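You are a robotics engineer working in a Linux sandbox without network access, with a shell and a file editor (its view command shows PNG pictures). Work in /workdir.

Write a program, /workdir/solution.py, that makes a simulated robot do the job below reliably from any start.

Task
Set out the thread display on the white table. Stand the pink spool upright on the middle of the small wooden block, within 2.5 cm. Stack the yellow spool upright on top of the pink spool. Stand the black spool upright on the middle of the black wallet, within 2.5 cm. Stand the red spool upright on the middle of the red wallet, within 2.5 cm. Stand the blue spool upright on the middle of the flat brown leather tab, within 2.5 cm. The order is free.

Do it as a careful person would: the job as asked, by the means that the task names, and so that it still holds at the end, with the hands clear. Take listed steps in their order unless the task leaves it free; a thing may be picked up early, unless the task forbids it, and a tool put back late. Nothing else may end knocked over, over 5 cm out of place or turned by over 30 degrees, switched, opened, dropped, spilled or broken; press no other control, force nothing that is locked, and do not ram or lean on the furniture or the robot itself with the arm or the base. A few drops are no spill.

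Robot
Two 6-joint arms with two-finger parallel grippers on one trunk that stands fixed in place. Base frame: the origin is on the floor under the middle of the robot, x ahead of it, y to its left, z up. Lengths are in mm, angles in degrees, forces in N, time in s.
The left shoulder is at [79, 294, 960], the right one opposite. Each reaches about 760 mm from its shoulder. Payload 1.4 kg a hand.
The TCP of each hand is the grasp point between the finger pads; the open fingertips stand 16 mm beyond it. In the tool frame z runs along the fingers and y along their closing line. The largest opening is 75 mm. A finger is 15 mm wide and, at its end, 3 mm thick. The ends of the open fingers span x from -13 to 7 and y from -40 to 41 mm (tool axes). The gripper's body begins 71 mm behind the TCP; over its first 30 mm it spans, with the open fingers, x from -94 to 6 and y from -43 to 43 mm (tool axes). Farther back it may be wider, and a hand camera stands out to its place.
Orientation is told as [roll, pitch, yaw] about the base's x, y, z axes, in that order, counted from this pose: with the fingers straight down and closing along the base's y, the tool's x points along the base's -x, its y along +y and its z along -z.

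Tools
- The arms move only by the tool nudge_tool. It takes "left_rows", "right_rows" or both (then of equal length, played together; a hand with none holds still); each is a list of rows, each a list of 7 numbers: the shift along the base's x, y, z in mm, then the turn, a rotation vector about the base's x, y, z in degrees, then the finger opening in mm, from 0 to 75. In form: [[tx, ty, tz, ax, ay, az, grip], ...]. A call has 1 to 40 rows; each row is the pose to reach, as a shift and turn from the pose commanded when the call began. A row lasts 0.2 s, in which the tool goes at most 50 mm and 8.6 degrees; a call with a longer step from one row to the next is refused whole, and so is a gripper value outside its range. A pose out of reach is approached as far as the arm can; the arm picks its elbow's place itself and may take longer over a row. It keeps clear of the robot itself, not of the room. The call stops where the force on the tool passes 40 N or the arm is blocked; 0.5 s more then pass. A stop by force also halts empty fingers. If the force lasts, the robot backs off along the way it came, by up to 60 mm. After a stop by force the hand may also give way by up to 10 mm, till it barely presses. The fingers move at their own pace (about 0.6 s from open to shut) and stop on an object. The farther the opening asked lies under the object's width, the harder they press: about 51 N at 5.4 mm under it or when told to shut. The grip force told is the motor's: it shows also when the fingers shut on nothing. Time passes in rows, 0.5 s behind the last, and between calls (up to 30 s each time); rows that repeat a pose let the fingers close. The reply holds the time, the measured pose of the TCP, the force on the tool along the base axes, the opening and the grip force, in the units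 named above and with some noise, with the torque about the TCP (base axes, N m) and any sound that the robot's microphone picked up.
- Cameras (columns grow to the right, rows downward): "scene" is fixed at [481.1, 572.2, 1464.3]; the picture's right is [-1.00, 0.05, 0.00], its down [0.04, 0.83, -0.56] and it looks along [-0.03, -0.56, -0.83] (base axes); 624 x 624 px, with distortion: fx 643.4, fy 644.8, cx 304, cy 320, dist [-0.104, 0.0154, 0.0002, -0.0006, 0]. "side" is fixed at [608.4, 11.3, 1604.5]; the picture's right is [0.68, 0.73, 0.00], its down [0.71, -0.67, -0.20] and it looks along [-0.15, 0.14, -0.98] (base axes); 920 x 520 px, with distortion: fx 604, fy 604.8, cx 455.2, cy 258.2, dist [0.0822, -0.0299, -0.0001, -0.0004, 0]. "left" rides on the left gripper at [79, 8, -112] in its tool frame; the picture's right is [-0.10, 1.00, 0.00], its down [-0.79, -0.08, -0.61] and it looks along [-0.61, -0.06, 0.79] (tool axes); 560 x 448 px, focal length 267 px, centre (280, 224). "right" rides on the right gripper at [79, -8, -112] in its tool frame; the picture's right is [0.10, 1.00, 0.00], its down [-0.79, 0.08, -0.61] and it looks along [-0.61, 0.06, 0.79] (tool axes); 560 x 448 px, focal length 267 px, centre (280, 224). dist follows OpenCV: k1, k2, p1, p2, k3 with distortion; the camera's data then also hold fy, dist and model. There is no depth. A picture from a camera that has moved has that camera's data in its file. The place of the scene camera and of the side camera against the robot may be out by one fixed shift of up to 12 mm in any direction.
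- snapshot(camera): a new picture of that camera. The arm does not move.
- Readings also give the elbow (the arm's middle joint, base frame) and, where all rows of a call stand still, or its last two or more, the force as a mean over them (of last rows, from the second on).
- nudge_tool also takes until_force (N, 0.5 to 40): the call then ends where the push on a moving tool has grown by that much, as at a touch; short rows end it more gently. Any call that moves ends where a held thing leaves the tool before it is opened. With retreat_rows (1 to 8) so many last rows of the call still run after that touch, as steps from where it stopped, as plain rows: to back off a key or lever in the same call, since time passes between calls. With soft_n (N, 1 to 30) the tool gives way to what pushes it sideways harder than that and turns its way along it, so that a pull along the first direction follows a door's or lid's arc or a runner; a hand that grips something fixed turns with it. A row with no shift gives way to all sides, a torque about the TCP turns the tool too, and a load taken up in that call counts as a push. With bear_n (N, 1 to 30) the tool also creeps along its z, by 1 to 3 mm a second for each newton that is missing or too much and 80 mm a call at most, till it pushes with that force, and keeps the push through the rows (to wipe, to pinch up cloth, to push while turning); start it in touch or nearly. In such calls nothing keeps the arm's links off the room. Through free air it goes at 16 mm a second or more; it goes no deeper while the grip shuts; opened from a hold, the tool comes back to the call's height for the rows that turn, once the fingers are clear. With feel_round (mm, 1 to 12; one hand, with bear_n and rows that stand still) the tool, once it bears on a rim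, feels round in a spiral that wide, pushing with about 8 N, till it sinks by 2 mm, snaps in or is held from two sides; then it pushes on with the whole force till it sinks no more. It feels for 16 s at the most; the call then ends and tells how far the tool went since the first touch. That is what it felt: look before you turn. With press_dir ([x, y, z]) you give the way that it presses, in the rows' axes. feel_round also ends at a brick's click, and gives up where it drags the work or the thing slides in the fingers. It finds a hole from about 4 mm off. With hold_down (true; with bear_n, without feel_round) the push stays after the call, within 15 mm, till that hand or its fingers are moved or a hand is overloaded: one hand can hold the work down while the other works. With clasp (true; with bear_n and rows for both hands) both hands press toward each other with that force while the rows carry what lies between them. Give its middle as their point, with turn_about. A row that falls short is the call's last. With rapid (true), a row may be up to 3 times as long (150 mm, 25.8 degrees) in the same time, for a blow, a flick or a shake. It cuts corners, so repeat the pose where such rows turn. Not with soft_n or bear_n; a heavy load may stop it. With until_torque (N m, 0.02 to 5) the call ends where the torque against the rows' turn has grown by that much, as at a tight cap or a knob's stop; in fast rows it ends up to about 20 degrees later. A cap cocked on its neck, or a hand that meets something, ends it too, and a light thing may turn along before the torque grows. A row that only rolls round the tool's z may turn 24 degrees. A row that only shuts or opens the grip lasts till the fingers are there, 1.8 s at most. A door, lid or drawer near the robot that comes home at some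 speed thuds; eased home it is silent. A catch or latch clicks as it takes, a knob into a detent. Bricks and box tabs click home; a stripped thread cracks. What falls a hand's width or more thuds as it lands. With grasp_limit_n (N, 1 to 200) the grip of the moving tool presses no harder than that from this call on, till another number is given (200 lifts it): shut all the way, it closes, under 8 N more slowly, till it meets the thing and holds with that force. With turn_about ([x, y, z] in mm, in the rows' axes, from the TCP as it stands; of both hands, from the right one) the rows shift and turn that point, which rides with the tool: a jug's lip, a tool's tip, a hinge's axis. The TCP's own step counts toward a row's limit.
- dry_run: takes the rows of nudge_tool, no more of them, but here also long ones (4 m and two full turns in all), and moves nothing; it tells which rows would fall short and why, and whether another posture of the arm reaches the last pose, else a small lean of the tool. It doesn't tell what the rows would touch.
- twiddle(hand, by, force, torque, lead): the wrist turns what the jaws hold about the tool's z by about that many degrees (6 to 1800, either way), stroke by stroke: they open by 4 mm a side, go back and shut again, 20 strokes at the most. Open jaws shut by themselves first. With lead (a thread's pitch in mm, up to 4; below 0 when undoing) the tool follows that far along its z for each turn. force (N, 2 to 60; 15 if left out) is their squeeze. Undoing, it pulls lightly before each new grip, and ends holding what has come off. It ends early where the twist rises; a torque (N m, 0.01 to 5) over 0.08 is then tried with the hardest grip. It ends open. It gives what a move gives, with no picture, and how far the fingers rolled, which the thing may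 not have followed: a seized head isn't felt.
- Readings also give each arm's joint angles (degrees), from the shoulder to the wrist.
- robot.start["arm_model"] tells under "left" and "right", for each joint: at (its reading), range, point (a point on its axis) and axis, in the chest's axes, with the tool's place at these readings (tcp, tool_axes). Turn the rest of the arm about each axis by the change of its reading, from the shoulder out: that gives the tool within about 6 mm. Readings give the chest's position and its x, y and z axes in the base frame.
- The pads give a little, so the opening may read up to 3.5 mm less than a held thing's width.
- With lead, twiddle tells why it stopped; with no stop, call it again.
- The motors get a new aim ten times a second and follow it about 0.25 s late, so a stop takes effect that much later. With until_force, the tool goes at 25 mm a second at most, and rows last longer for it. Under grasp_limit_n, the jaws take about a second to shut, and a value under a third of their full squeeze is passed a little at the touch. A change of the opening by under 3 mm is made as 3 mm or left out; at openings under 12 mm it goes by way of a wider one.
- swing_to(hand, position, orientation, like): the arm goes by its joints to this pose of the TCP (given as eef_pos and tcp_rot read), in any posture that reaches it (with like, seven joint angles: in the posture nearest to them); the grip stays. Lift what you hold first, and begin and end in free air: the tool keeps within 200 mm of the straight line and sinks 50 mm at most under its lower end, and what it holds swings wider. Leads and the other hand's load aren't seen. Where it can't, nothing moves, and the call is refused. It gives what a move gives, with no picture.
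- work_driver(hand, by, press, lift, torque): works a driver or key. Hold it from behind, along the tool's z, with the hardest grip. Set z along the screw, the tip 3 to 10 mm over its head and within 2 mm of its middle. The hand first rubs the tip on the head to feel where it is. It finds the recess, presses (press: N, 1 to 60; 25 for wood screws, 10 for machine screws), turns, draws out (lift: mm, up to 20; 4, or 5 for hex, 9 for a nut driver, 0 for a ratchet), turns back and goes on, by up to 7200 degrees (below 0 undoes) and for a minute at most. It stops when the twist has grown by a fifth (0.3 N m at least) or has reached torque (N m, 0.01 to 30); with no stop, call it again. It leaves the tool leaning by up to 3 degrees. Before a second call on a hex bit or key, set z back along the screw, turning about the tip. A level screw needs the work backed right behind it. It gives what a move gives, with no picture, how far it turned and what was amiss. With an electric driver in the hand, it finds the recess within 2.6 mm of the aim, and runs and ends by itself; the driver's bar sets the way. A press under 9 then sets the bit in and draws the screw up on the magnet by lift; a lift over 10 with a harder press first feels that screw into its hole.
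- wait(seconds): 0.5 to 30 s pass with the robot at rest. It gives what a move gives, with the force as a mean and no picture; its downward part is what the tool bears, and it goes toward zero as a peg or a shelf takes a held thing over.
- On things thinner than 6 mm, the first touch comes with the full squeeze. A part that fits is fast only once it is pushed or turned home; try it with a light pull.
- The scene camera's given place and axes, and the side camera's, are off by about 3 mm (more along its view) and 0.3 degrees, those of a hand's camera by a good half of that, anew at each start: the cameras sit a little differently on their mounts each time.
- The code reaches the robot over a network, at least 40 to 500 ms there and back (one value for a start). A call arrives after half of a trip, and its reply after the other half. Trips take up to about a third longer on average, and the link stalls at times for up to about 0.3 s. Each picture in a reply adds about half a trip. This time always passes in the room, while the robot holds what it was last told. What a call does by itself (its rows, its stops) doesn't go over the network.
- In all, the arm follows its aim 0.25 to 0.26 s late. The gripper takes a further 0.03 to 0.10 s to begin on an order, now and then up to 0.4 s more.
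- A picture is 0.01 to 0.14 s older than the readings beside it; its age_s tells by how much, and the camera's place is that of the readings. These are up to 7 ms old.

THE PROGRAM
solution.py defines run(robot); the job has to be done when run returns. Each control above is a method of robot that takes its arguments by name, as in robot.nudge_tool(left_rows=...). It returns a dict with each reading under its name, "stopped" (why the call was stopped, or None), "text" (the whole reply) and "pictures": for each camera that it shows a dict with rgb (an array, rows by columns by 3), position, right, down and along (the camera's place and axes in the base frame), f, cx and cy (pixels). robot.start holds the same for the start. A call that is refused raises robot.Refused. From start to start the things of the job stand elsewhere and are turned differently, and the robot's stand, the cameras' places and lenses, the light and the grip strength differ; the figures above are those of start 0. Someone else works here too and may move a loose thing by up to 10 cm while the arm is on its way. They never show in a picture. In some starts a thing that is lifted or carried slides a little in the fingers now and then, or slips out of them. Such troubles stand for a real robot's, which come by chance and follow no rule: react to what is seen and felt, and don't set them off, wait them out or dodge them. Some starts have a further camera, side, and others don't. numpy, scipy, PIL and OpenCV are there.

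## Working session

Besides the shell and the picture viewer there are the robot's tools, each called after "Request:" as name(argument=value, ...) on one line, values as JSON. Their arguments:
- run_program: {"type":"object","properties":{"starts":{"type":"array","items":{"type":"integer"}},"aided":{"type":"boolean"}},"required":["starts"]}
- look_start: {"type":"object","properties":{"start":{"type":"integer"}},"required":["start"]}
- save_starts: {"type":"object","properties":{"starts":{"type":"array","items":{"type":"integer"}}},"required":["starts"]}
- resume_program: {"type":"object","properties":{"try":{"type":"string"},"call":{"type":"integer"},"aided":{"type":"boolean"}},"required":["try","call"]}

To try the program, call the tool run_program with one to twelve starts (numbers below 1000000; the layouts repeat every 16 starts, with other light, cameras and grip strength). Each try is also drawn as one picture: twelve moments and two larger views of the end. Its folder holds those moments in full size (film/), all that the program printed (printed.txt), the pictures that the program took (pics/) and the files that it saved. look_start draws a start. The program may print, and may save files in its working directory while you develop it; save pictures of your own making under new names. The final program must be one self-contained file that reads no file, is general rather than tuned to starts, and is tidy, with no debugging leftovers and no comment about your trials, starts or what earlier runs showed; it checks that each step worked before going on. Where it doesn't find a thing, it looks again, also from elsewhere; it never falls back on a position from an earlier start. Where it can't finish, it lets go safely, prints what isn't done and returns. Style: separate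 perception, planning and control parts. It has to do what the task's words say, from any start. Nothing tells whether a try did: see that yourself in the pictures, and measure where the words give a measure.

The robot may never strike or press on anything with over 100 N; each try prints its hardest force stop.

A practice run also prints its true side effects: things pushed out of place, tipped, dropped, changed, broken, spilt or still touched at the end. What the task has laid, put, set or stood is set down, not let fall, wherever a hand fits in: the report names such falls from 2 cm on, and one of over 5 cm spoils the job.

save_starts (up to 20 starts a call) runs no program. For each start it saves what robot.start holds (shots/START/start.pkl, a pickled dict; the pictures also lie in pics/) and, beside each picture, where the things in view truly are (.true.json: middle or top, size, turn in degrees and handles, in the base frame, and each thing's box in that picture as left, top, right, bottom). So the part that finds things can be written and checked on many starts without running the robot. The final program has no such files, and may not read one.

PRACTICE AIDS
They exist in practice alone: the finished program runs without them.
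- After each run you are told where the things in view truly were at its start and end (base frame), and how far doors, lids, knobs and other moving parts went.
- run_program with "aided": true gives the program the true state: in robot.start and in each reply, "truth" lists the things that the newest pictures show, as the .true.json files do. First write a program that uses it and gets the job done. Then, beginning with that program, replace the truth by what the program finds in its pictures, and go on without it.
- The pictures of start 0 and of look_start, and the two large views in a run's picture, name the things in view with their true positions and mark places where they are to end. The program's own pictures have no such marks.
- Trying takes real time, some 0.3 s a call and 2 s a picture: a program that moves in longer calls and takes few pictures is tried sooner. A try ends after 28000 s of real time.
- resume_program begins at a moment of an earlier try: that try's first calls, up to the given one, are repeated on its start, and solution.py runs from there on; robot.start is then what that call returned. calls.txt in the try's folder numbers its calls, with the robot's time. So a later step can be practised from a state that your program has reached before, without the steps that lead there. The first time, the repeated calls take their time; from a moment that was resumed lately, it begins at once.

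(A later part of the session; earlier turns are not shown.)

View /tmp/all_scene.png

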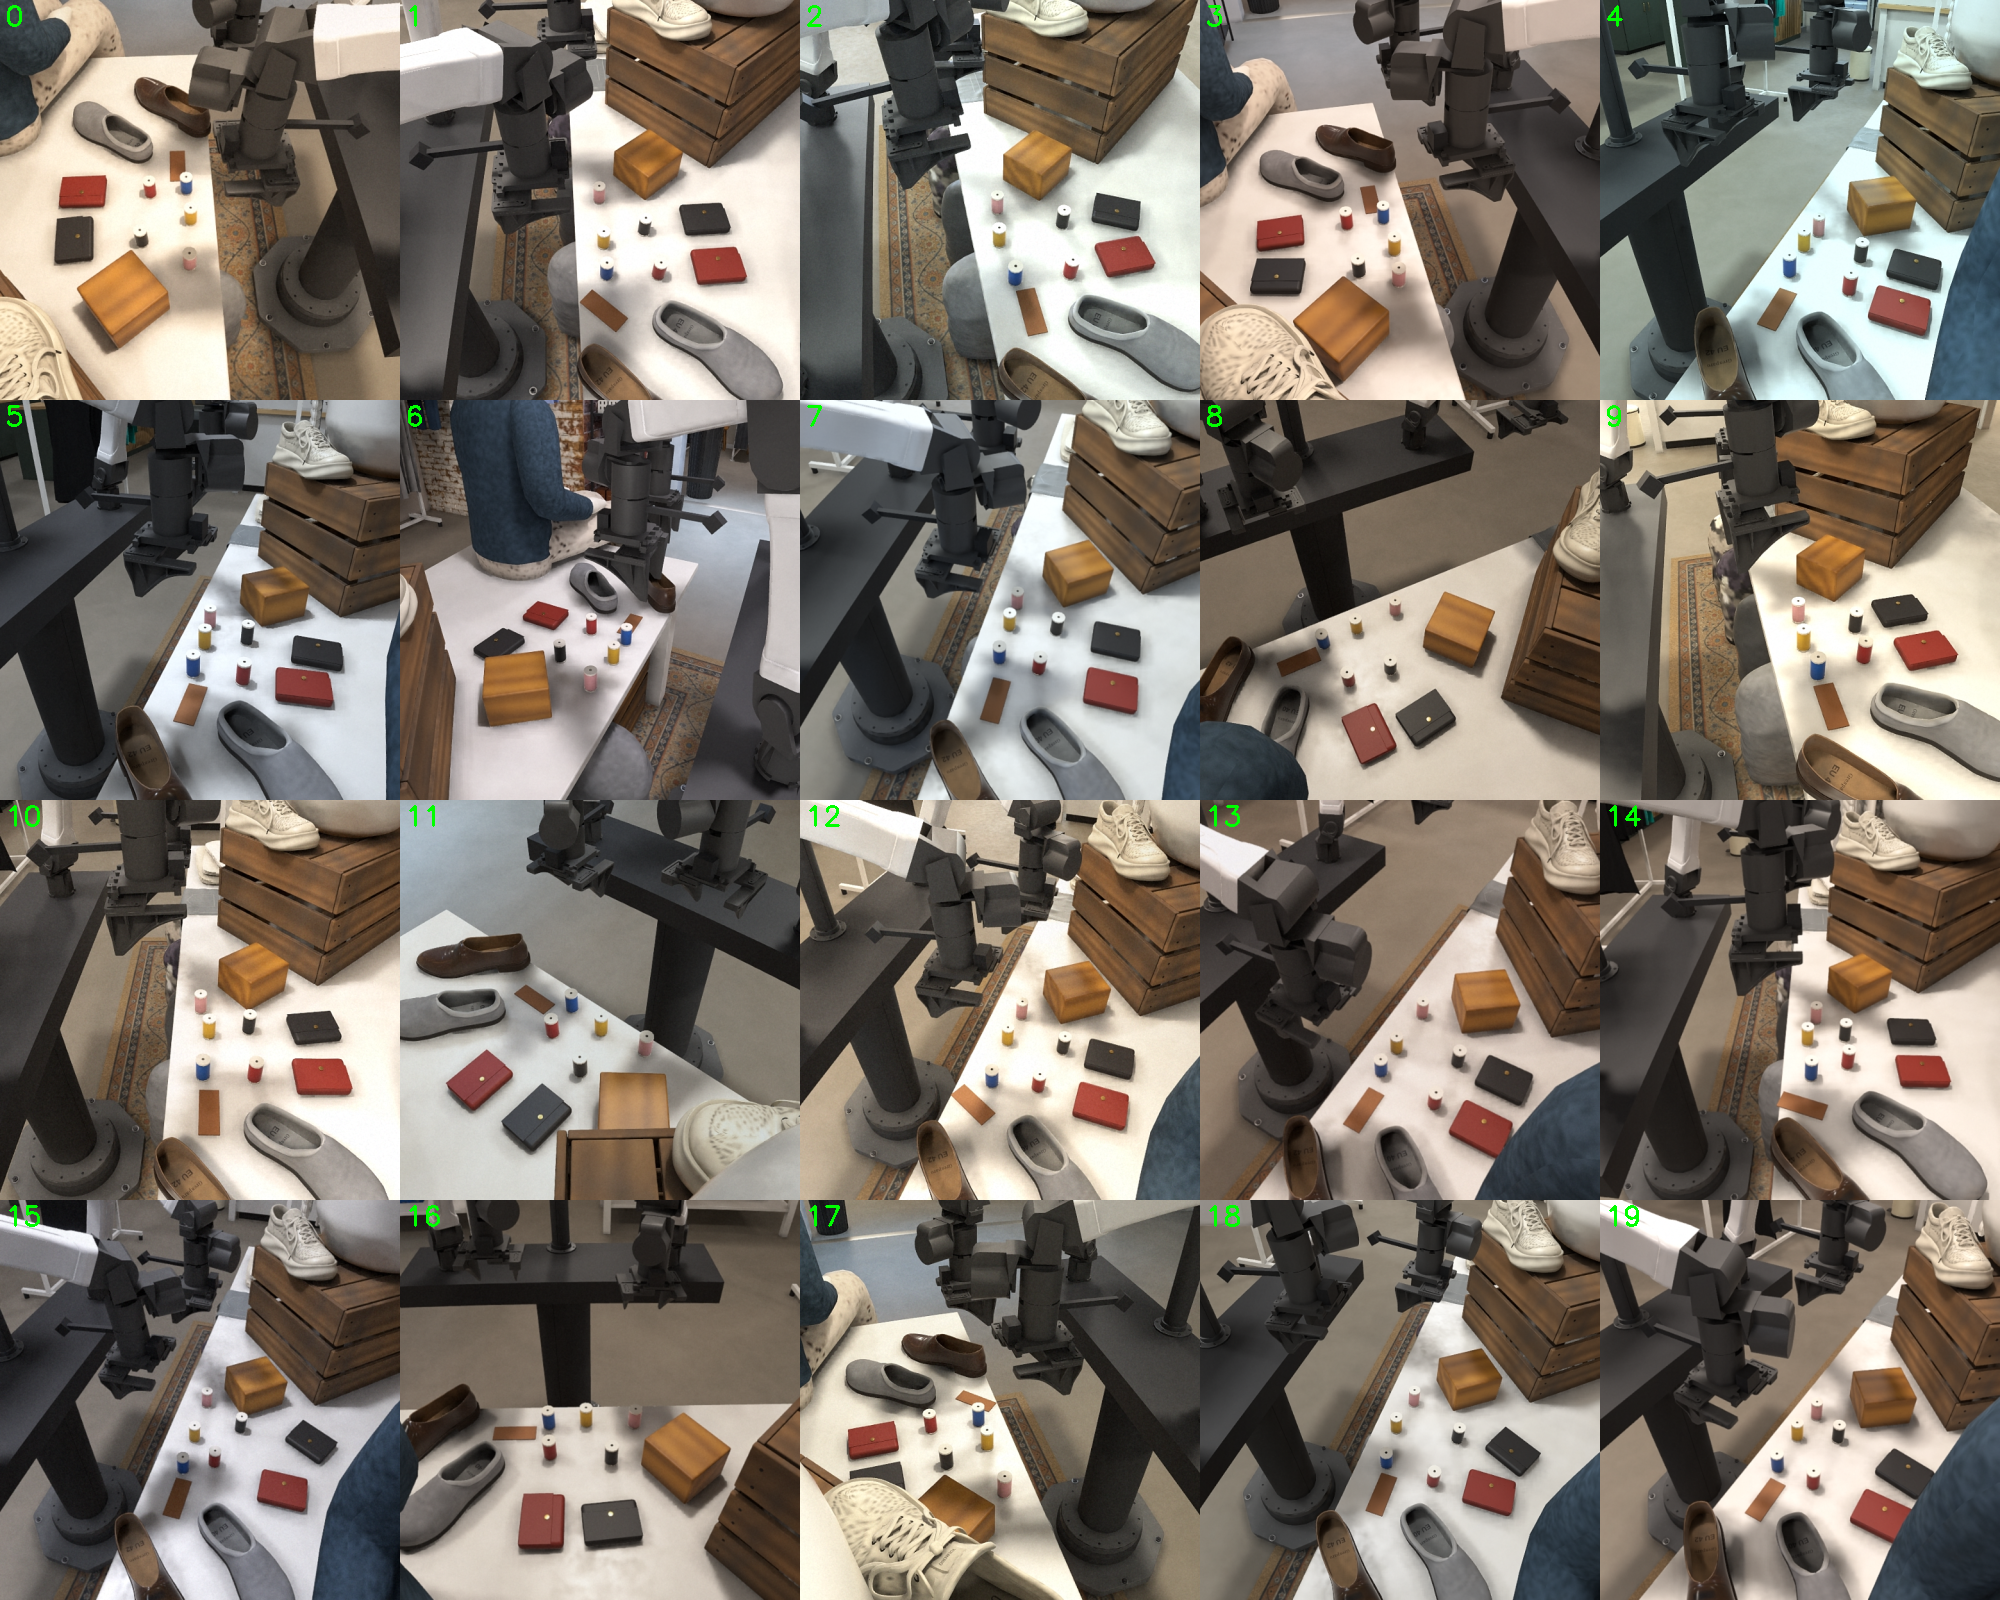

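```bash
cd /workdir; cat > /tmp/m2.py <<'E'
import pickle, numpy as np, json, cv2, glob
for i in range(8,20):
    s=pickle.load(open(f'shots/{i}/start.pkl','rb'))
    print(i, list(s['pictures']), s['left_eef_pos'], s['right_eef_pos'], s['left_tcp_rot'], s['right_tcp_rot'],s['chest position'], s['pictures']['scene']['position'], s['pictures']['side']['position'] if 'side' in s['pictures'] else None)
    T={}
    for f in glob.glob(f'shots/{i}/pics/*.true.json'):
        for t in json.load(open(f))['things']:
            T[(t['name'],tuple(t.get('centre',t.get('top',[]))))]=t
    for k,t in sorted(T.items()):
        if 'size' in t: print('    ',t['name'][:14],[int(x) for x in t['centre']],t['yaw'],end=';')
        else: print('\n',t)
    print()
E
python3 /tmp/m2.py
```

```text
8 ['scene', 'right', 'left', 'side'] [267.6, 454.6, 984.3] [298.7, -148.7, 1003.3] [0.8, 0.0, 0.1] [0.5, 0.0, -0.1] [0.2, 0.1, 960.0] [ 893.9 -181.  1518.4] [ 338.1  246.  1674.4]
     leather cuff t [440, -200, 651] 180.0;     leather wallet [670, -120, 662] 180.0;     leather wallet [694, 6, 662] 97.0;     loafer [455, -410, 692] -48.0;
 {'name': 'pair of denim shorts', 'centre': [400.0, 650.0, 631.0], 'corners': [[345.0, 556.0, 640.0], [513.0, 552.0, 651.0], [510.0, 743.0, 652.0], [349.0, 750.0, 639.0]], 'top_z': 656.0, 'own_corners': [[510.0, 743.0, 652.0], [358.0, 749.0, 552.0], [355.0, 552.0, 553.0], [513.0, 552.0, 651.0]], 'lies_open': 0.61, 'box': [331, 103, 463, 210]}
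     thread spool [415, 69, 678] 178.0;     thread spool [420, -40, 678] 180.0;     thread spool [423, -128, 678] 53.0;     thread spool [539, -111, 678] 75.0;     thread spool [554, -12, 678] -145.0;     trainer [592, 415, 1023] -52.0;     wooden riser b [550, 170, 695] -142.0;
9 ['scene', 'right', 'left', 'side'] [308.8, 129.8, 961.7] [305.9, -132.4, 960.2] [0.1, -0.5, -0.2] [0.1, 0.2, -0.1] [-0.0, 0.0, 960.0] [ 279.1 -606.  1260.3] [ 725.4  -42.7 1542. ]
     leather cuff t [440, -200, 651] 180.0;     leather wallet [670, -120, 662] 180.0;     leather wallet [670, 10, 662] 180.0;     loafer [455, -410, 692] -48.0;     thread spool [427, -44, 678] -89.0;     thread spool [435, -126, 678] 76.0;     thread spool [437, 44, 678] -87.0;     thread spool [538, -107, 678] -99.0;     thread spool [551, -18, 678] -64.0;     trainer [592, 415, 1023] -52.0;     wooden riser b [550, 170, 695] -142.0;
10 ['scene', 'right', 'left', 'side'] [302.5, 140.9, 960.9] [308.2, -129.0, 1006.8] [-0.3, -0.2, -0.3] [-0.1, -0.3, 0.1] [0.1, -0.1, 959.6] [ 426.9 -608.  1302.3] [ 534.9 -420.3 1866.7]
     leather cuff t [440, -200, 651] 180.0;     leather wallet [670, -120, 662] 180.0;     leather wallet [682, 19, 662] 8.0;     thread spool [420, 84, 678] -72.0;     thread spool [427, -115, 678] -118.0;     thread spool [440, 1, 678] 89.0;     thread spool [531, 17, 678] 47.0;     thread spool [533, -119, 678] -77.0;     trainer [592, 415, 1023] -52.0;     wooden riser b [550, 170, 695] -142.0;
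11 ['scene', 'right', 'left', 'side'] [283.5, 177.9, 993.5] [321.6, -86.2, 935.6] [0.3, -0.2, -0.1] [0.4, 0.0, 0.1] [0.2, -0.0, 959.8] [ 851.1  387.9 1390. ] [ 678.6 -165.5 1904.1]
     leather cuff t [440, -150, 651] 180.0;     leather wallet [652, 76, 662] 180.0;     leather wallet [670, -70, 662] 180.0;     loafer [455, -360, 692] -48.0;     slipper [615, -260, 690] -40.0;     thread spool [394, 139, 678] -67.0;     thread spool [405, -60, 678] 152.0;     thread spool [413, 34, 678] -179.0;     thread spool [486, -44, 678] 35.0;     thread spool [520, 68, 678] 171.0;     trainer [592, 465, 1023] -52.0;     wooden riser b [550, 220, 695] -142.0;
12 ['scene', 'right', 'left', 'side'] [375.6, 123.3, 905.7] [352.0, -174.2, 928.1] [0.0, -0.5, -0.3] [-0.1, 0.7, 0.0] [0.2, -0.1, 959.9] [ 579.4 -557.3 1363.7] [ 601.7 -236.4 1930. ]
     leather cuff t [409, -203, 651] -116.0;     leather wallet [670, -120, 662] 180.0;     leather wallet [670, 10, 662] 180.0;     loafer [455, -410, 692] -48.0;     slipper [615, -310, 690] -40.0;     thread spool [425, -16, 678] -10.0;     thread spool [430, -140, 678] 23.0;     thread spool [432, 77, 678] 78.0;     thread spool [530, -117, 678] -39.0;     thread spool [558, 3, 678] -179.0;     trainer [592, 415, 1023] -52.0;     wooden riser b [550, 170, 695] -142.0;
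13 ['scene', 'right', 'left', 'side'] [269.8, 455.8, 971.4] [395.7, -225.2, 937.9] [0.6, 0.0, 0.2] [0.4, 0.0, 0.0] [-0.0, -0.1, 960.1] [ 730.6 -491.8 1438.3] [ 272.1  -21.5 1672.1]
     leather cuff t [490, -200, 651] 180.0;     leather wallet [720, -120, 662] 180.0;     leather wallet [720, 10, 662] 180.0;     loafer [505, -410, 692] -48.0;
 {'name': 'pair of denim shorts', 'centre': [450.0, 650.0, 631.0], 'corners': [[395.0, 556.0, 640.0], [563.0, 551.0, 651.0], [560.0, 743.0, 652.0], [399.0, 750.0, 639.0]], 'top_z': 656.0, 'own_corners': [[560.0, 743.0, 652.0], [408.0, 749.0, 552.0], [405.0, 552.0, 553.0], [563.0, 551.0, 651.0]], 'lies_open': 0.61, 'box': [326, 132, 450, 233]}
     slipper [665, -310, 690] -40.0;     thread spool [473, -35, 678] 0.0;     thread spool [474, -105, 678] 84.0;     thread spool [476, 86, 678] 81.0;     thread spool [611, 2, 678] 109.0;     thread spool [612, -116, 678] -32.0;     trainer [642, 415, 1023] -52.0;     wooden riser b [600, 170, 695] -142.0;
14 ['scene', 'right', 'left', 'side'] [312.7, 123.0, 978.5] [303.2, -141.0, 963.1] [-0.3, -1.0, -0.1] [0.4, -0.2, -0.1] [-0.1, 0.1, 959.9] [ 415.1 -614.9 1284.7] [ 768.2  -17.9 1937.5]
     leather cuff t [403, -165, 651] 72.0;     leather wallet [670, -70, 662] 180.0;     leather wallet [670, 60, 662] 180.0;     loafer [455, -360, 692] -48.0;     thread spool [410, 20, 678] 179.0;     thread spool [420, -87, 678] -148.0;     thread spool [431, 101, 678] -86.0;     thread spool [502, 38, 678] 145.0;     thread spool [503, -51, 678] -117.0;     trainer [592, 465, 1023] -52.0;     wooden riser b [550, 220, 695] -142.0;
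15 ['scene', 'right', 'left', 'side'] [333.9, 213.8, 905.6] [321.0, -83.1, 918.0] [0.3, -0.4, 0.0] [0.2, 0.5, 0.3] [0.0, 0.0, 960.1] [ 586.  -522.7 1394.9] [ 694.6  169.7 1606.3]
     leather cuff t [440, -150, 651] 180.0;     leather wallet [670, -70, 662] 180.0;     leather wallet [724, 90, 662] -30.0;     loafer [455, -360, 692] -48.0;     slipper [615, -260, 690] -40.0;     thread spool [429, 152, 678] -30.0;     thread spool [430, -74, 678] -29.0;     thread spool [430, 25, 678] 0.0;     thread spool [498, -36, 678] -156.0;     thread spool [538, 87, 678] -75.0;     trainer [592, 465, 1023] -52.0;     wooden riser b [550, 220, 695] -142.0;
16 ['scene', 'right', 'left', 'side'] [337.9, 198.8, 902.3] [312.6, -114.0, 962.4] [-0.1, 0.8, -0.2] [0.5, 0.1, 0.1] [0.1, 0.1, 960.0] [1083.5   65.  1354.6] [ 472.9   40.7 1615.4]
     leather cuff t [490, -100, 651] 180.0;     leather wallet [720, -20, 662] 180.0;     leather wallet [726, 112, 662] -85.0;     loafer [505, -310, 692] -48.0;     thread spool [463, 67, 678] -171.0;     thread spool [470, -20, 678] 180.0;     thread spool [470, 180, 678] 46.0;     thread spool [557, -13, 678] -39.0;     thread spool [574, 120, 678] -83.0;     wooden riser b [600, 270, 695] -142.0;
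17 ['scene', 'right', 'left', 'side'] [339.7, 202.6, 951.2] [378.8, -107.0, 903.9] [0.2, -0.2, -0.1] [0.5, 0.0, 0.2] [-0.1, -0.0, 960.0] [ 588.7  693.5 1368.7] [ 719.6  -14.3 1584.2]
     leather cuff t [407, -102, 651] 45.0;     leather wallet [670, -20, 662] 180.0;     leather wallet [670, 110, 662] 180.0;     loafer [455, -310, 692] -48.0;     slipper [615, -210, 690] -40.0;     thread spool [420, -20, 678] 180.0;     thread spool [420, 60, 678] 180.0;     thread spool [420, 194, 678] -50.0;     thread spool [519, 90, 678] -122.0;     thread spool [534, -28, 678] -8.0;     trainer [592, 515, 1023] -52.0;     wooden riser b [550, 270, 695] -142.0;
18 ['scene', 'right', 'left', 'side'] [373.7, 211.0, 916.6] [261.3, -72.5, 996.1] [0.2, -0.5, 0.0] [-0.4, 0.5, 0.1] [-0.0, 0.2, 960.0] [ 593.1 -465.5 1416.6] [ 469.3  160.  1615.3]
     leather cuff t [440, -150, 651] -180.0;     leather wallet [670, -70, 662] -180.0;     leather wallet [704, 54, 662] -28.0;     thread spool [412, 28, 678] 22.0;     thread spool [424, -75, 678] 40.0;     thread spool [428, 125, 678] 152.0;     thread spool [541, -84, 678] 65.0;     thread spool [566, 49, 678] -82.0;     trainer [592, 465, 1023] -52.0;     wooden riser b [550, 220, 695] -142.0;
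19 ['scene', 'right', 'left', 'side'] [356.3, 174.1, 954.1] [359.7, -163.2, 919.9] [0.0, -0.7, 0.0] [0.6, -0.3, -0.1] [0.1, -0.2, 960.1] [ 695.4 -473.1 1351.4] [ 552.4   99.1 1601.3]
     leather cuff t [440, -150, 651] 180.0;     leather wallet [670, -70, 662] 180.0;     leather wallet [676, 54, 662] 169.0;     loafer [455, -360, 692] -48.0;     slipper [615, -260, 690] -40.0;     thread spool [413, 30, 678] 24.0;     thread spool [420, -70, 678] 180.0;     thread spool [421, 114, 678] -19.0;     thread spool [501, 74, 678] 27.0;     thread spool [510, -69, 678] -68.0;     trainer [592, 465, 1023] -52.0;     wooden riser b [550, 220, 695] -142.0;
```

View /tmp/all_side.png

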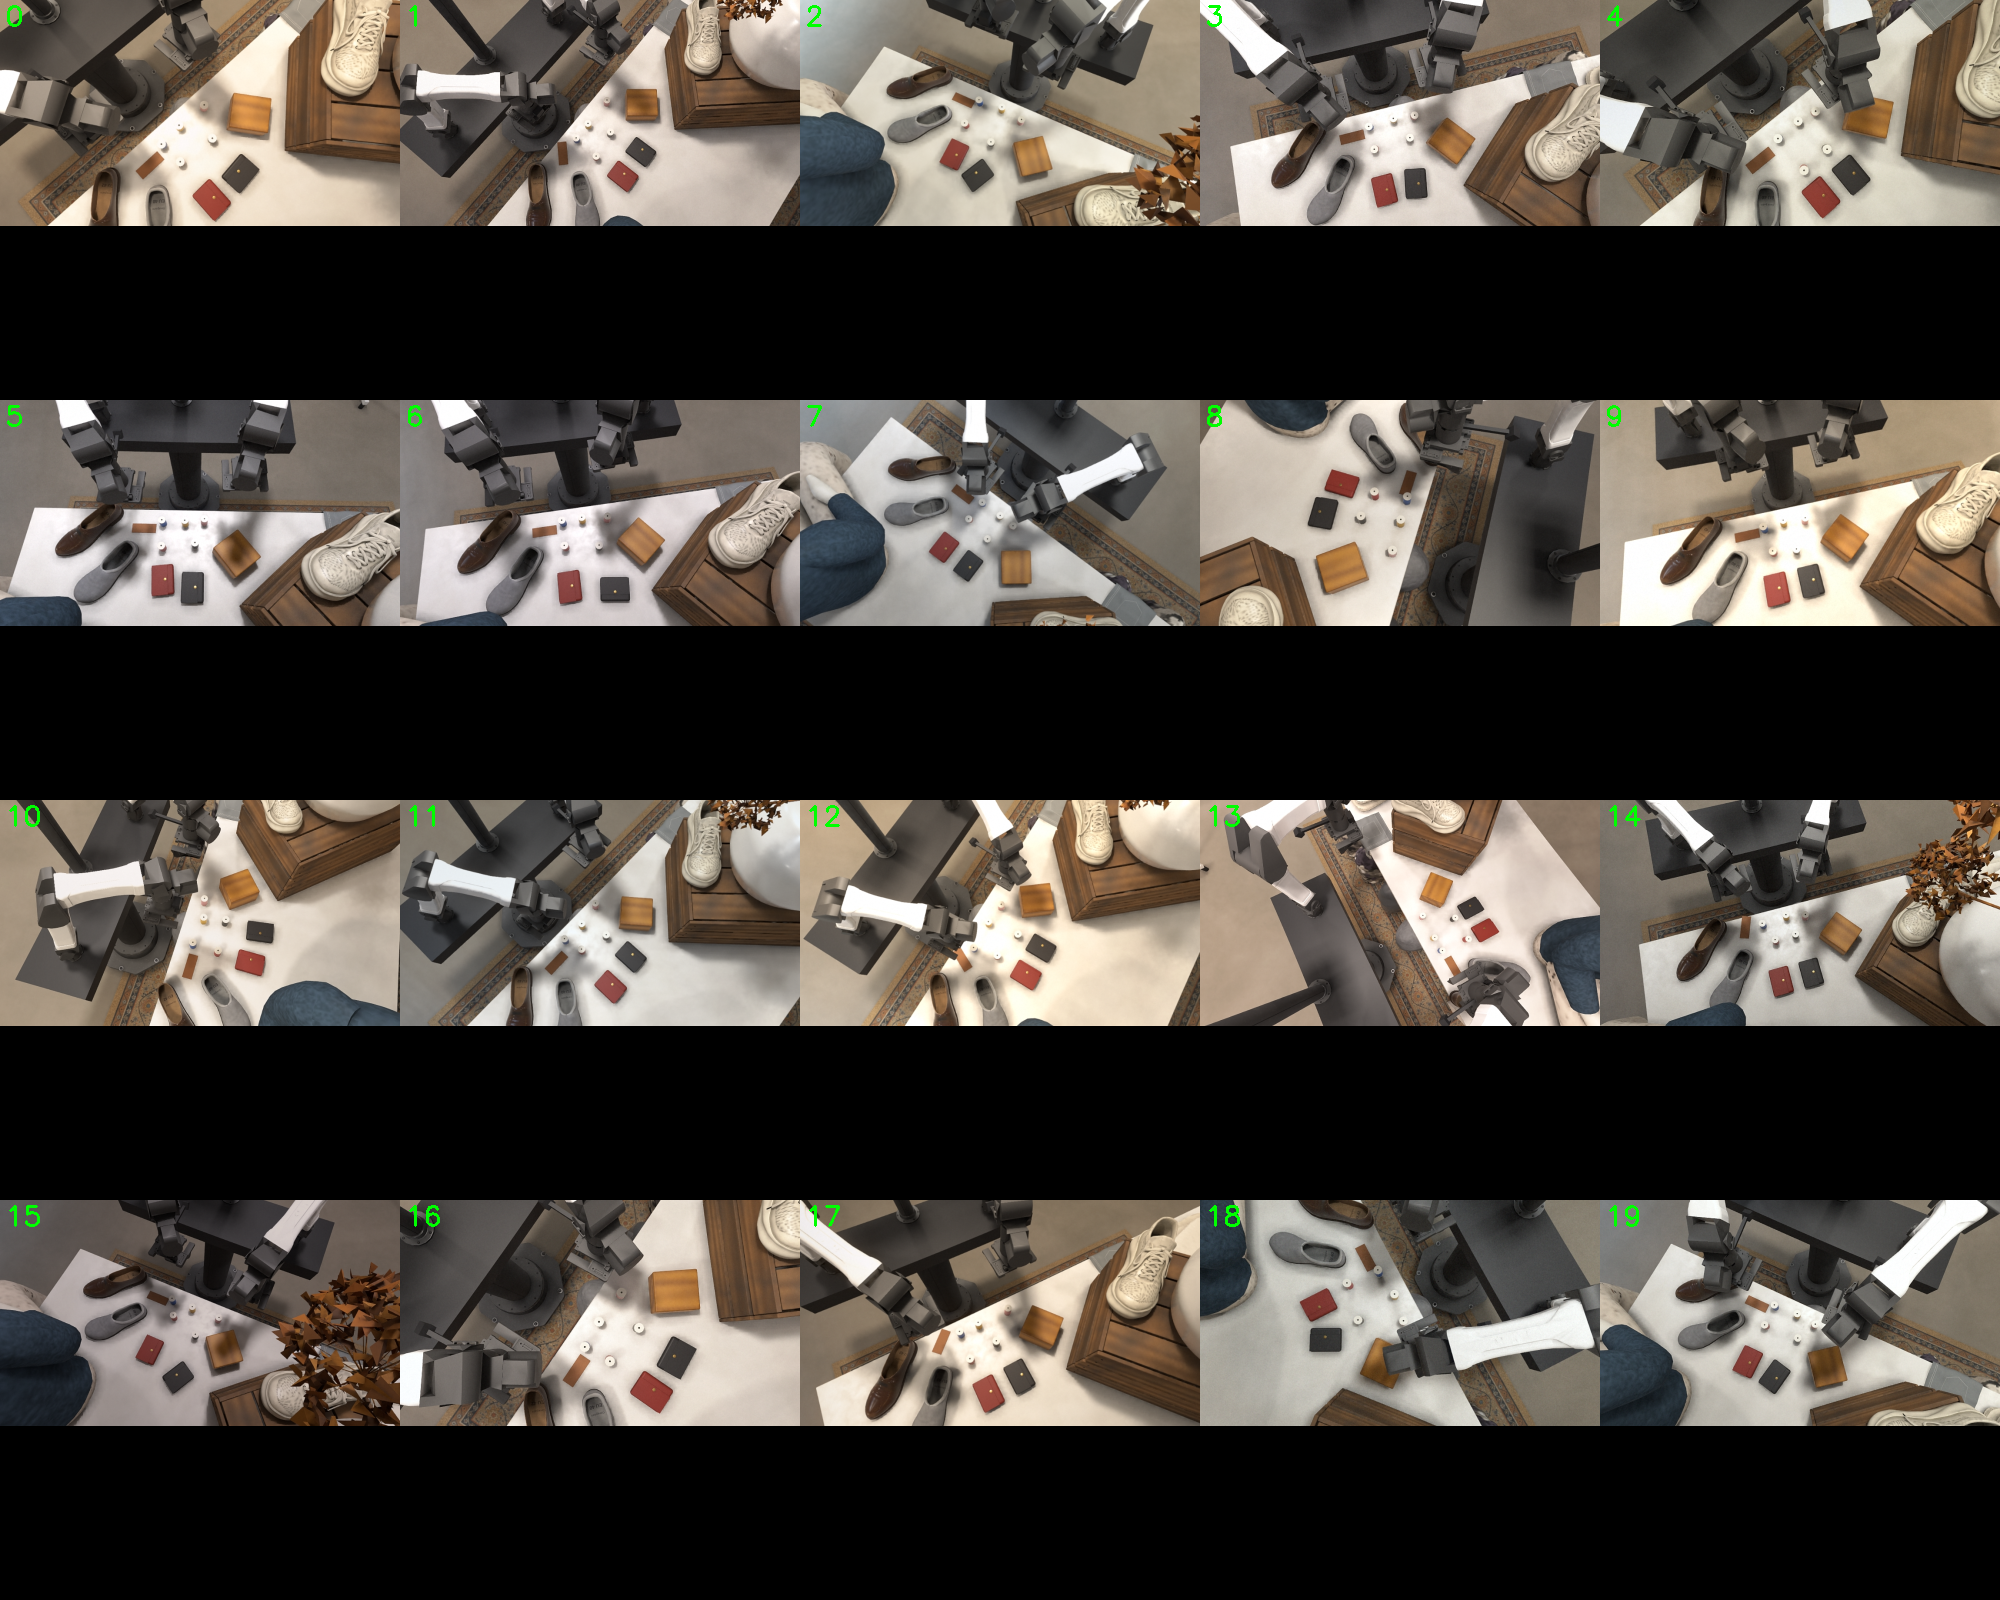

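View /workdir/shots/0/pics/000_right.png

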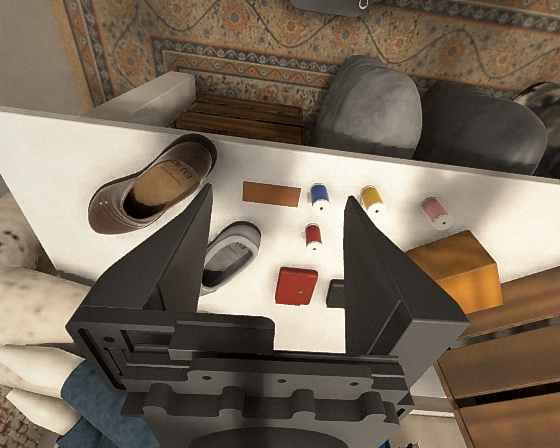

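```bash
mkdir -p /workdir/dev; cd /workdir/dev; cat > kin.py <<'E'
import numpy as np, pickle
from scipy.spatial.transform import Rotation as Rot
R0=np.diag([-1.,1,-1])
def rod(v):
    return Rot.from_rotvec(v).as_matrix()
class Arm:
    def __init__(s,start,side):
        m=start['arm_model'][side]
        C=np.array(start['chest axes']).T; c=np.array(start['chest position'])
        s.idx=[0,1,3,4,5,6]
        s.at=np.array(m['at'])[s.idx]; s.rng=np.array(m['range'])[s.idx]
        s.pt=(np.array(m['point'])@C.T+c)[s.idx]; a=(np.array(m['axis'])@C.T)[s.idx]; s.ax=a/np.linalg.norm(a,axis=1)[:,None]
        s.tcp=C@np.array(m['tcp'])+c; U,_,V=np.linalg.svd(C@np.array(m['tool_axes']).T); s.R=U@V
    def fk(s,q,full=False):
        R=np.eye(3);t=np.zeros(3);P=[];A=[]
        for i in range(6):
            P.append(R@s.pt[i]+t);A.append(R@s.ax[i])
            r=rod(s.ax[i]*np.radians(q[i]-s.at[i]))
            t=t+R@(s.pt[i]-r@s.pt[i]);R=R@r
        if full: return R@s.tcp+t,R@s.R,np.array(P),np.array(A)
        return R@s.tcp+t,R@s.R
    def ik(s,p,R,q0=None,n=60):
        q=np.array(s.at if q0 is None else q0,float)
        for k in range(n):
            pp,RR,P,A=s.fk(q,True)
            e=np.r_[p-pp,200*Rot.from_matrix(R@RR.T).as_rotvec()]
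            if np.linalg.norm(e)<0.05:break
            J=np.vstack([np.cross(A,pp-P).T,200*A.T])
            d=np.degrees(np.linalg.solve(J.T@J+50*np.eye(6),J.T@e))
            d*=min(1,20/np.abs(d).max())
            q=np.clip(q+d,s.rng[:,0],s.rng[:,1])
        return q,np.linalg.norm(e)
def toolR(pitch,yaw):
    return Rot.from_euler('xyz',[0,-pitch,yaw],degrees=True).as_matrix()@R0
if __name__=='__main__':
    st=pickle.load(open('../shots/0/start.pkl','rb'))
    arms={k:Arm(st,k) for k in ['left','right']}
    a=arms['left']
    print(toolR(50,0))
    for q in ([0,0,90,0,90,0],[0,90,10,0,90,0],[0,90,170,0,90,0]):
        p,R,P,A=a.fk(q,True); print(q,p.round(),R.round(2),P.round())
    for side,p in [('right',(720,-20,713)),('left',(726,112,713)),('left',(720,10,713)),('left',(694,6,713)),('right',(670,-70,713)),('left',(600,270,780)),('left',(600,170,836)),('right',(490,-100,693)),('right',(407,-102,693)),('right',(420,-20,690)),('left',(420,-40,690)),('left',(394,139,690)),('left',(500,38,690)),('right',(486,-44,690)),('left',(611,2,690))]:
        a=arms[side];b=a.pt[0]
        az=np.degrees(np.arctan2(p[1]-b[1],p[0]-b[0]))
        print(side,p,'az',round(az))
        for pitch in range(0,91,10):
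            ok=[]
            for dy in range(-60,61,10):
                q,e=a.ik(np.array(p),toolR(pitch,az+dy))
                if e<1: ok.append(dy)
            q,e=a.ik(np.array(p),toolR(pitch,az))
            print('   ',pitch,(min(ok),max(ok)) if ok else None,q.round(),round(e,1))
E
python3 kin.py
```

```text
[[-0.64278761  0.          0.76604444]
 [ 0.          1.          0.        ]
 [-0.76604444  0.         -0.64278761]]
[0, 0, 90, 0, 90, 0] [ 565.  300. 1240.] [[-0.  0.  1.]
 [-0.  1. -0.]
 [-1. -0. -0.]] [[  60.  300.  919.]
 [  80.  300.  960.]
 [  80.  300. 1224.]
 [ 325.  300. 1284.]
 [ 399.  300. 1324.]
 [ 434.  300. 1284.]]
[0, 90, 10, 0, 90, 0] [825. 299. 892.] [[-0.17  0.    0.98]
 [-0.    1.   -0.  ]
 [-0.98 -0.   -0.17]] [[  60.  300.  919.]
 [  80.  300.  960.]
 [ 344.  300.  960.]
 [ 596.  300.  977.]
 [ 675.  300. 1003.]
 [ 703.  300.  958.]]
[0, 90, 170, 0, 90, 0] [-131.  300.  860.] [[-0.17  0.   -0.98]
 [-0.    1.    0.  ]
 [ 0.98  0.   -0.17]] [[ 60. 300. 919.]
 [ 80. 300. 960.]
 [344. 300. 960.]
 [113. 300. 858.]
 [ 47. 300. 807.]
 [  5. 300. 839.]]
right (720, -20, 713) az 23
    0 None [23. 91. 13. 57. 90.  0.] 161.2
    10 None [23. 94.  6. 63. 90.  0.] 156.8
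    20 None [23. 87. 22. 46. 90.  0.] 122.5
    30 None [23. 88. 22. 36. 90.  0.] 88.4
    40 None [23. 90. 22. 26. 90. -0.] 56.9
    50 None [ 23. 102.   2.  25.  90.  -0.] 27.4
    60 None [ 23. 102.  10.   8.  90.  -0.] 2.4
    70 (-20, 20) [ 23.  91.  41. -22.  90.  -0.] 0.0
    80 (-20, 20) [ 23.  93.  46. -40.  90.  -0.] 0.0
    90 (-20, 20) [ 23. 100.  43. -53.  90.  -0.] 0.0
left (726, 112, 713) az -16
    0 None [16. 86. 22. 64. 90.  0.] 172.6
    10 None [16. 86. 22. 56. 90.  0.] 136.3
    20 None [16. 87. 22. 47. 90.  0.] 100.4
    30 None [16. 87. 25. 36. 90. -0.] 65.5
    40 None [ 16. 100.   2.  37.  90.  -0.] 33.3
    50 None [16. 94. 18. 17. 90. -0.] 2.9
    60 (-30, 30) [ 16.  84.  48. -11.  90.  -0.] 0.0
    70 (-30, 30) [ 16.  83.  59. -32.  90.  -0.] 0.0
    80 (-40, 40) [ 16.  87.  62. -48.  90.  -0.] 0.0
    90 (-30, 30) [ 16.  93.  59. -62.  90.  -0.] 0.0
left (720, 10, 713) az -24
    0 None [24. 86. 22. 64. 90.  1.] 197.7
    10 None [24. 86. 22. 55. 90.  0.] 161.9
    20 None [24. 87. 22. 46. 90.  0.] 125.6
    30 None [24. 88. 22. 36. 90.  0.] 91.5
    40 None [24. 86. 30. 21. 90. -0.] 56.2
    50 None [ 24. 100.   6.  23.  90.  -0.] 31.9
    60 None [ 24. 101.  11.   8.  90.  -0.] 8.9
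    70 (-20, 20) [ 24.  93.  37. -20.  90.  -0.] 0.0
    80 (-20, 20) [ 24.  94.  44. -38.  90.  -0.] 0.0
    90 (-20, 20) [ 24. 101.  40. -51.  90.  -0.] 0.0
left (694, 6, 713) az -25
    0 None [25. 86. 22. 64. 90.  1.] 178.5
    10 None [25. 86. 22. 56. 90.  0.] 142.3
    20 None [25. 87. 22. 47. 90.  0.] 106.3
    30 None [25. 87. 24. 36. 90. -0.] 71.6
    40 None [25. 90. 22. 27. 90. -0.] 40.4
    50 None [25. 89. 30. 11. 90. -0.] 9.6
    60 (-20, 20) [25. 86. 42. -8. 90. -0.] 0.0
    70 (-30, 30) [ 25.  85.  55. -29.  90.  -0.] 0.0
    80 (-30, 30) [ 25.  88.  58. -46.  90.  -0.] 0.0
    90 (-30, 30) [ 25.  95.  55. -60.  90.  -0.] 0.0
right (670, -70, 713) az 21
    0 None [21. 86. 22. 66. 90.  0.] 138.6
    10 None [21. 86. 22. 57. 90.  0.] 101.9
    20 None [21. 87. 22. 48. 90. -0.] 66.2
    30 None [21. 87. 24. 38. 90. -0.] 31.2
    40 (-10, 10) [21. 87. 28. 25. 90. -0.] 0.0
    50 (-40, 40) [21. 76. 57. -3. 90. -0.] 0.0
    60 (-50, 50) [ 21.  74.  70. -24.  90.  -0.] 0.0
    70 (-50, 50) [ 21.  75.  77. -43.  90.  -0.] 0.0
    80 (-50, 50) [ 21.  80.  79. -59.  90.  -0.] 0.0
    90 (-50, 50) [ 21.  87.  76. -73.  90.  -0.] 0.0
left (600, 270, 780) az -3
    0 None [ 3. 80. 22. 76. 90. -0.] 46.4
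    10 None [ 3. 78. 24. 67. 90. -0.] 10.1
    20 (-60, 60) [ 3. 63. 55. 43. 90. -0.] 0.0
    30 (-60, 60) [ 3. 53. 76. 21. 90. -0.] 0.0
    40 (-60, 60) [ 3. 47. 92.  1. 90. -0.] 0.0
    50 (-60, 60) [  3.  45. 104. -19.  90.  -0.] 0.0
    60 (-60, 60) [  3.  46. 113. -39.  90.  -0.] 0.0
    70 (-60, 60) [  3.  50. 119. -58.  90.  -0.] 0.0
    80 (-60, 60) [  3.  56. 121. -77.  90.  -0.] 0.0
    90 (-60, 60) [  3.  65. 120. -88.  90.  -0.] 35.9
left (600, 170, 836) az -14
    0 None [13. 74. 22. 78. 90. -0.] 57.2
    10 None [13. 73. 22. 73. 90. -0.] 31.1
    20 (-40, 40) [13. 67. 34. 59. 90. -0.] 0.0
    30 (-60, 60) [13. 52. 65. 33. 90. -0.] 0.0
    40 (-60, 60) [13. 44. 83. 13. 90. -0.] 0.0
    50 (-60, 60) [13. 40. 97. -7. 90. -0.] 0.0
    60 (-60, 60) [ 13.  39. 108. -27.  90.  -0.] 0.0
    70 (-60, 60) [ 13.  41. 116. -47.  90.  -0.] 0.0
    80 (-60, 60) [ 13.  46. 120. -66.  90.  -0.] 0.0
    90 (-60, 60) [ 13.  53. 121. -84.  90.  -0.] 0.0
right (490, -100, 693) az 25
    0 (-60, 60) [25. 79. 43. 58. 90. -0.] 0.0
    10 (-60, 60) [25. 66. 69. 35. 90. -0.] 0.0
    20 (-60, 60) [25. 58. 87. 15. 90. -0.] 0.0
    30 (-60, 60) [ 25.  53. 101.  -4.  90.  -0.] 0.0
    40 (-60, 60) [ 25.  52. 112. -24.  90.  -0.] 0.0
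    50 (-60, 60) [ 25.  53. 120. -44.  90.  -0.] 0.0
    60 (-60, 60) [ 25.  58. 126. -64.  90.  -0.] 0.0
    70 (-60, 60) [ 25.  66. 127. -83.  90.  -0.] 0.0
    80 (-60, 60) [ 25.  74. 127. -88.  90.  -0.] 75.2
    90 None [ 25.  81. 132. -88.  90.  -0.] 194.5
right (407, -102, 693) az 30
    0 (-60, 60) [30. 60. 83. 37. 90. -0.] 0.0
    10 (-60, 60) [30. 52. 98. 19. 90. -0.] 0.0
    20 (-60, 60) [ 30.  47. 111.   1.  90.  -0.] 0.0
    30 (-60, 60) [ 30.  44. 123. -17.  90.  -0.] 0.0
    40 (-60, 60) [ 30.  45. 132. -37.  90.  -0.] 0.0
    50 (-60, 60) [ 30.  49. 139. -58.  90.  -0.] 0.0
    60 (-60, 60) [ 30.  58. 143. -80.  90.  -0.] 0.0
    70 (-60, 60) [ 30.  68. 145. -88.  90.  -0.] 79.7
    80 (-60, 60) [ 30.  75. 154. -88.  90.  -0.] 223.3
    90 None [ 30.  74. 175. -88.  90.  -0.] 389.4
right (420, -20, 690) az 38
    0 (-60, 60) [38. 73. 56. 51. 90. -0.] 0.0
    10 (-60, 60) [38. 62. 77. 30. 90. -0.] 0.0
    20 (-60, 60) [38. 55. 93. 11. 90. -0.] 0.0
    30 (-60, 60) [ 38.  51. 106.  -8.  90.  -0.] 0.0
    40 (-60, 60) [ 38.  50. 117. -27.  90.  -0.] 0.0
    50 (-60, 60) [ 38.  53. 125. -47.  90.  -0.] 0.0
    60 (-60, 60) [ 38.  58. 130. -68.  90.  -0.] 0.0
    70 (-60, 60) [ 38.  67. 131. -88.  90.  -0.] 0.0
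    80 (-60, 60) [ 38.  75. 132. -88.  90.  -0.] 106.5
    90 None [ 38.  81. 141. -88.  90.  -0.] 240.3
left (420, -40, 690) az -43
    0 (-60, 60) [43. 91. 17. 71. 90. -0.] 2.6
    10 (-60, 60) [43. 71. 59. 40. 90. -0.] 0.0
    20 (-60, 60) [43. 62. 79. 19. 90. -0.] 0.0
    30 (-60, 60) [43. 57. 94. -1. 90. -0.] 0.0
    40 (-60, 60) [ 43.  55. 106. -20.  90.  -0.] 0.0
    50 (-60, 60) [ 43.  56. 114. -40.  90.  -0.] 0.0
    60 (-60, 60) [ 43.  60. 120. -60.  90.  -0.] 0.0
    70 (-60, 60) [ 43.  67. 122. -79.  90.  -0.] 0.0
    80 (-60, 60) [ 43.  75. 121. -88.  90.  -0.] 45.9
    90 (-60, 60) [ 43.  82. 123. -88.  90.  -0.] 151.3
left (394, 139, 690) az -26
    0 (-60, 60) [26. 55. 94. 31. 90. -0.] 0.0
    10 (-60, 60) [ 26.  49. 107.  14.  90.  -0.] 0.0
    20 (-60, 60) [ 26.  44. 120.  -4.  90.  -0.] 0.0
    30 (-60, 60) [ 26.  42. 130. -23.  90.  -0.] 0.0
    40 (-60, 60) [ 26.  44. 139. -43.  90.  -0.] 0.0
    50 (-60, 60) [ 26.  50. 146. -65.  90.  -0.] 0.0
    60 (-60, 60) [ 26.  60. 149. -88.  90.  -0.] 2.5
    70 (-60, 60) [ 26.  70. 153. -88.  90.  -0.] 137.9
    80 (-60, 60) [ 26.  74. 169. -88.  90.  -0.] 300.7
    90 None [ 26.  81. 175. -88.  90.   0.] 416.1
left (500, 38, 690) az -31
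    0 (-60, 60) [31. 99.  2. 78. 90. -0.] 18.7
    10 (-60, 60) [31. 77. 47. 46. 90. -0.] 0.0
    20 (-60, 60) [31. 66. 72. 23. 90. -0.] 0.0
    30 (-60, 60) [31. 59. 88.  3. 90. -0.] 0.0
    40 (-60, 60) [ 31.  57. 100. -17.  90.  -0.] 0.0
    50 (-60, 60) [ 31.  57. 110. -37.  90.  -0.] 0.0
    60 (-60, 60) [ 31.  61. 116. -56.  90.  -0.] 0.0
    70 (-60, 60) [ 31.  67. 118. -75.  90.  -0.] 0.0
    80 (-60, 60) [ 31.  75. 117. -88.  90.  -0.] 22.8
    90 (-60, 60) [ 31.  83. 117. -88.  90.  -0.] 119.3
right (486, -44, 690) az 31
    0 (-60, 60) [31. 97.  7. 76. 90. -0.] 5.5
    10 (-60, 60) [31. 72. 57. 41. 90. -0.] 0.0
    20 (-60, 60) [31. 63. 78. 20. 90. -0.] 0.0
    30 (-60, 60) [31. 57. 93. -0. 90. -0.] 0.0
    40 (-60, 60) [ 31.  55. 105. -20.  90.  -0.] 0.0
    50 (-60, 60) [ 31.  56. 114. -40.  90.  -0.] 0.0
    60 (-60, 60) [ 31.  60. 120. -59.  90.  -0.] 0.0
    70 (-60, 60) [ 31.  67. 122. -78.  90.  -0.] 0.0
    80 (-60, 60) [ 31.  75. 121. -88.  90.  -0.] 42.8
    90 (-60, 60) [ 31.  83. 122. -88.  90.  -0.] 147.1
left (611, 2, 690) az -28
    0 None [28. 88. 23. 64. 90.  0.] 116.5
    10 None [28. 87. 26. 54. 90.  0.] 79.0
    20 None [28. 84. 33. 38. 90. -0.] 36.3
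    30 None [ 28. 100.   2.  47.  90.  -0.] 9.7
    40 (-40, 40) [28. 78. 51. 10. 90. -0.] 0.0
    50 (-50, 50) [ 28.  73.  69. -12.  90.  -0.] 0.0
    60 (-50, 50) [ 28.  73.  79. -32.  90.  -0.] 0.0
    70 (-60, 60) [ 28.  76.  84. -50.  90.  -0.] 0.0
    80 (-60, 60) [ 28.  82.  85. -66.  90.  -0.] 0.0
    90 (-50, 50) [ 28.  89.  81. -80.  90.  -0.] 0.0
```

```bash
cd /workdir; python3 -c "
import cv2,numpy as np
a=cv2.imread('shots/5/pics/000_scene.png'); b=cv2.imread('shots/7/pics/000_scene.png')
a=cv2.resize(a[30:480,80:480],None,fx=2.4,fy=2.4,interpolation=cv2.INTER_CUBIC);b=cv2.resize(b[30:480,80:480],None,fx=2.4,fy=2.4,interpolation=cv2.INTER_CUBIC)
cv2.imwrite('/tmp/a.png',np.hstack([a,b]))"
```

```text
(no output)
```

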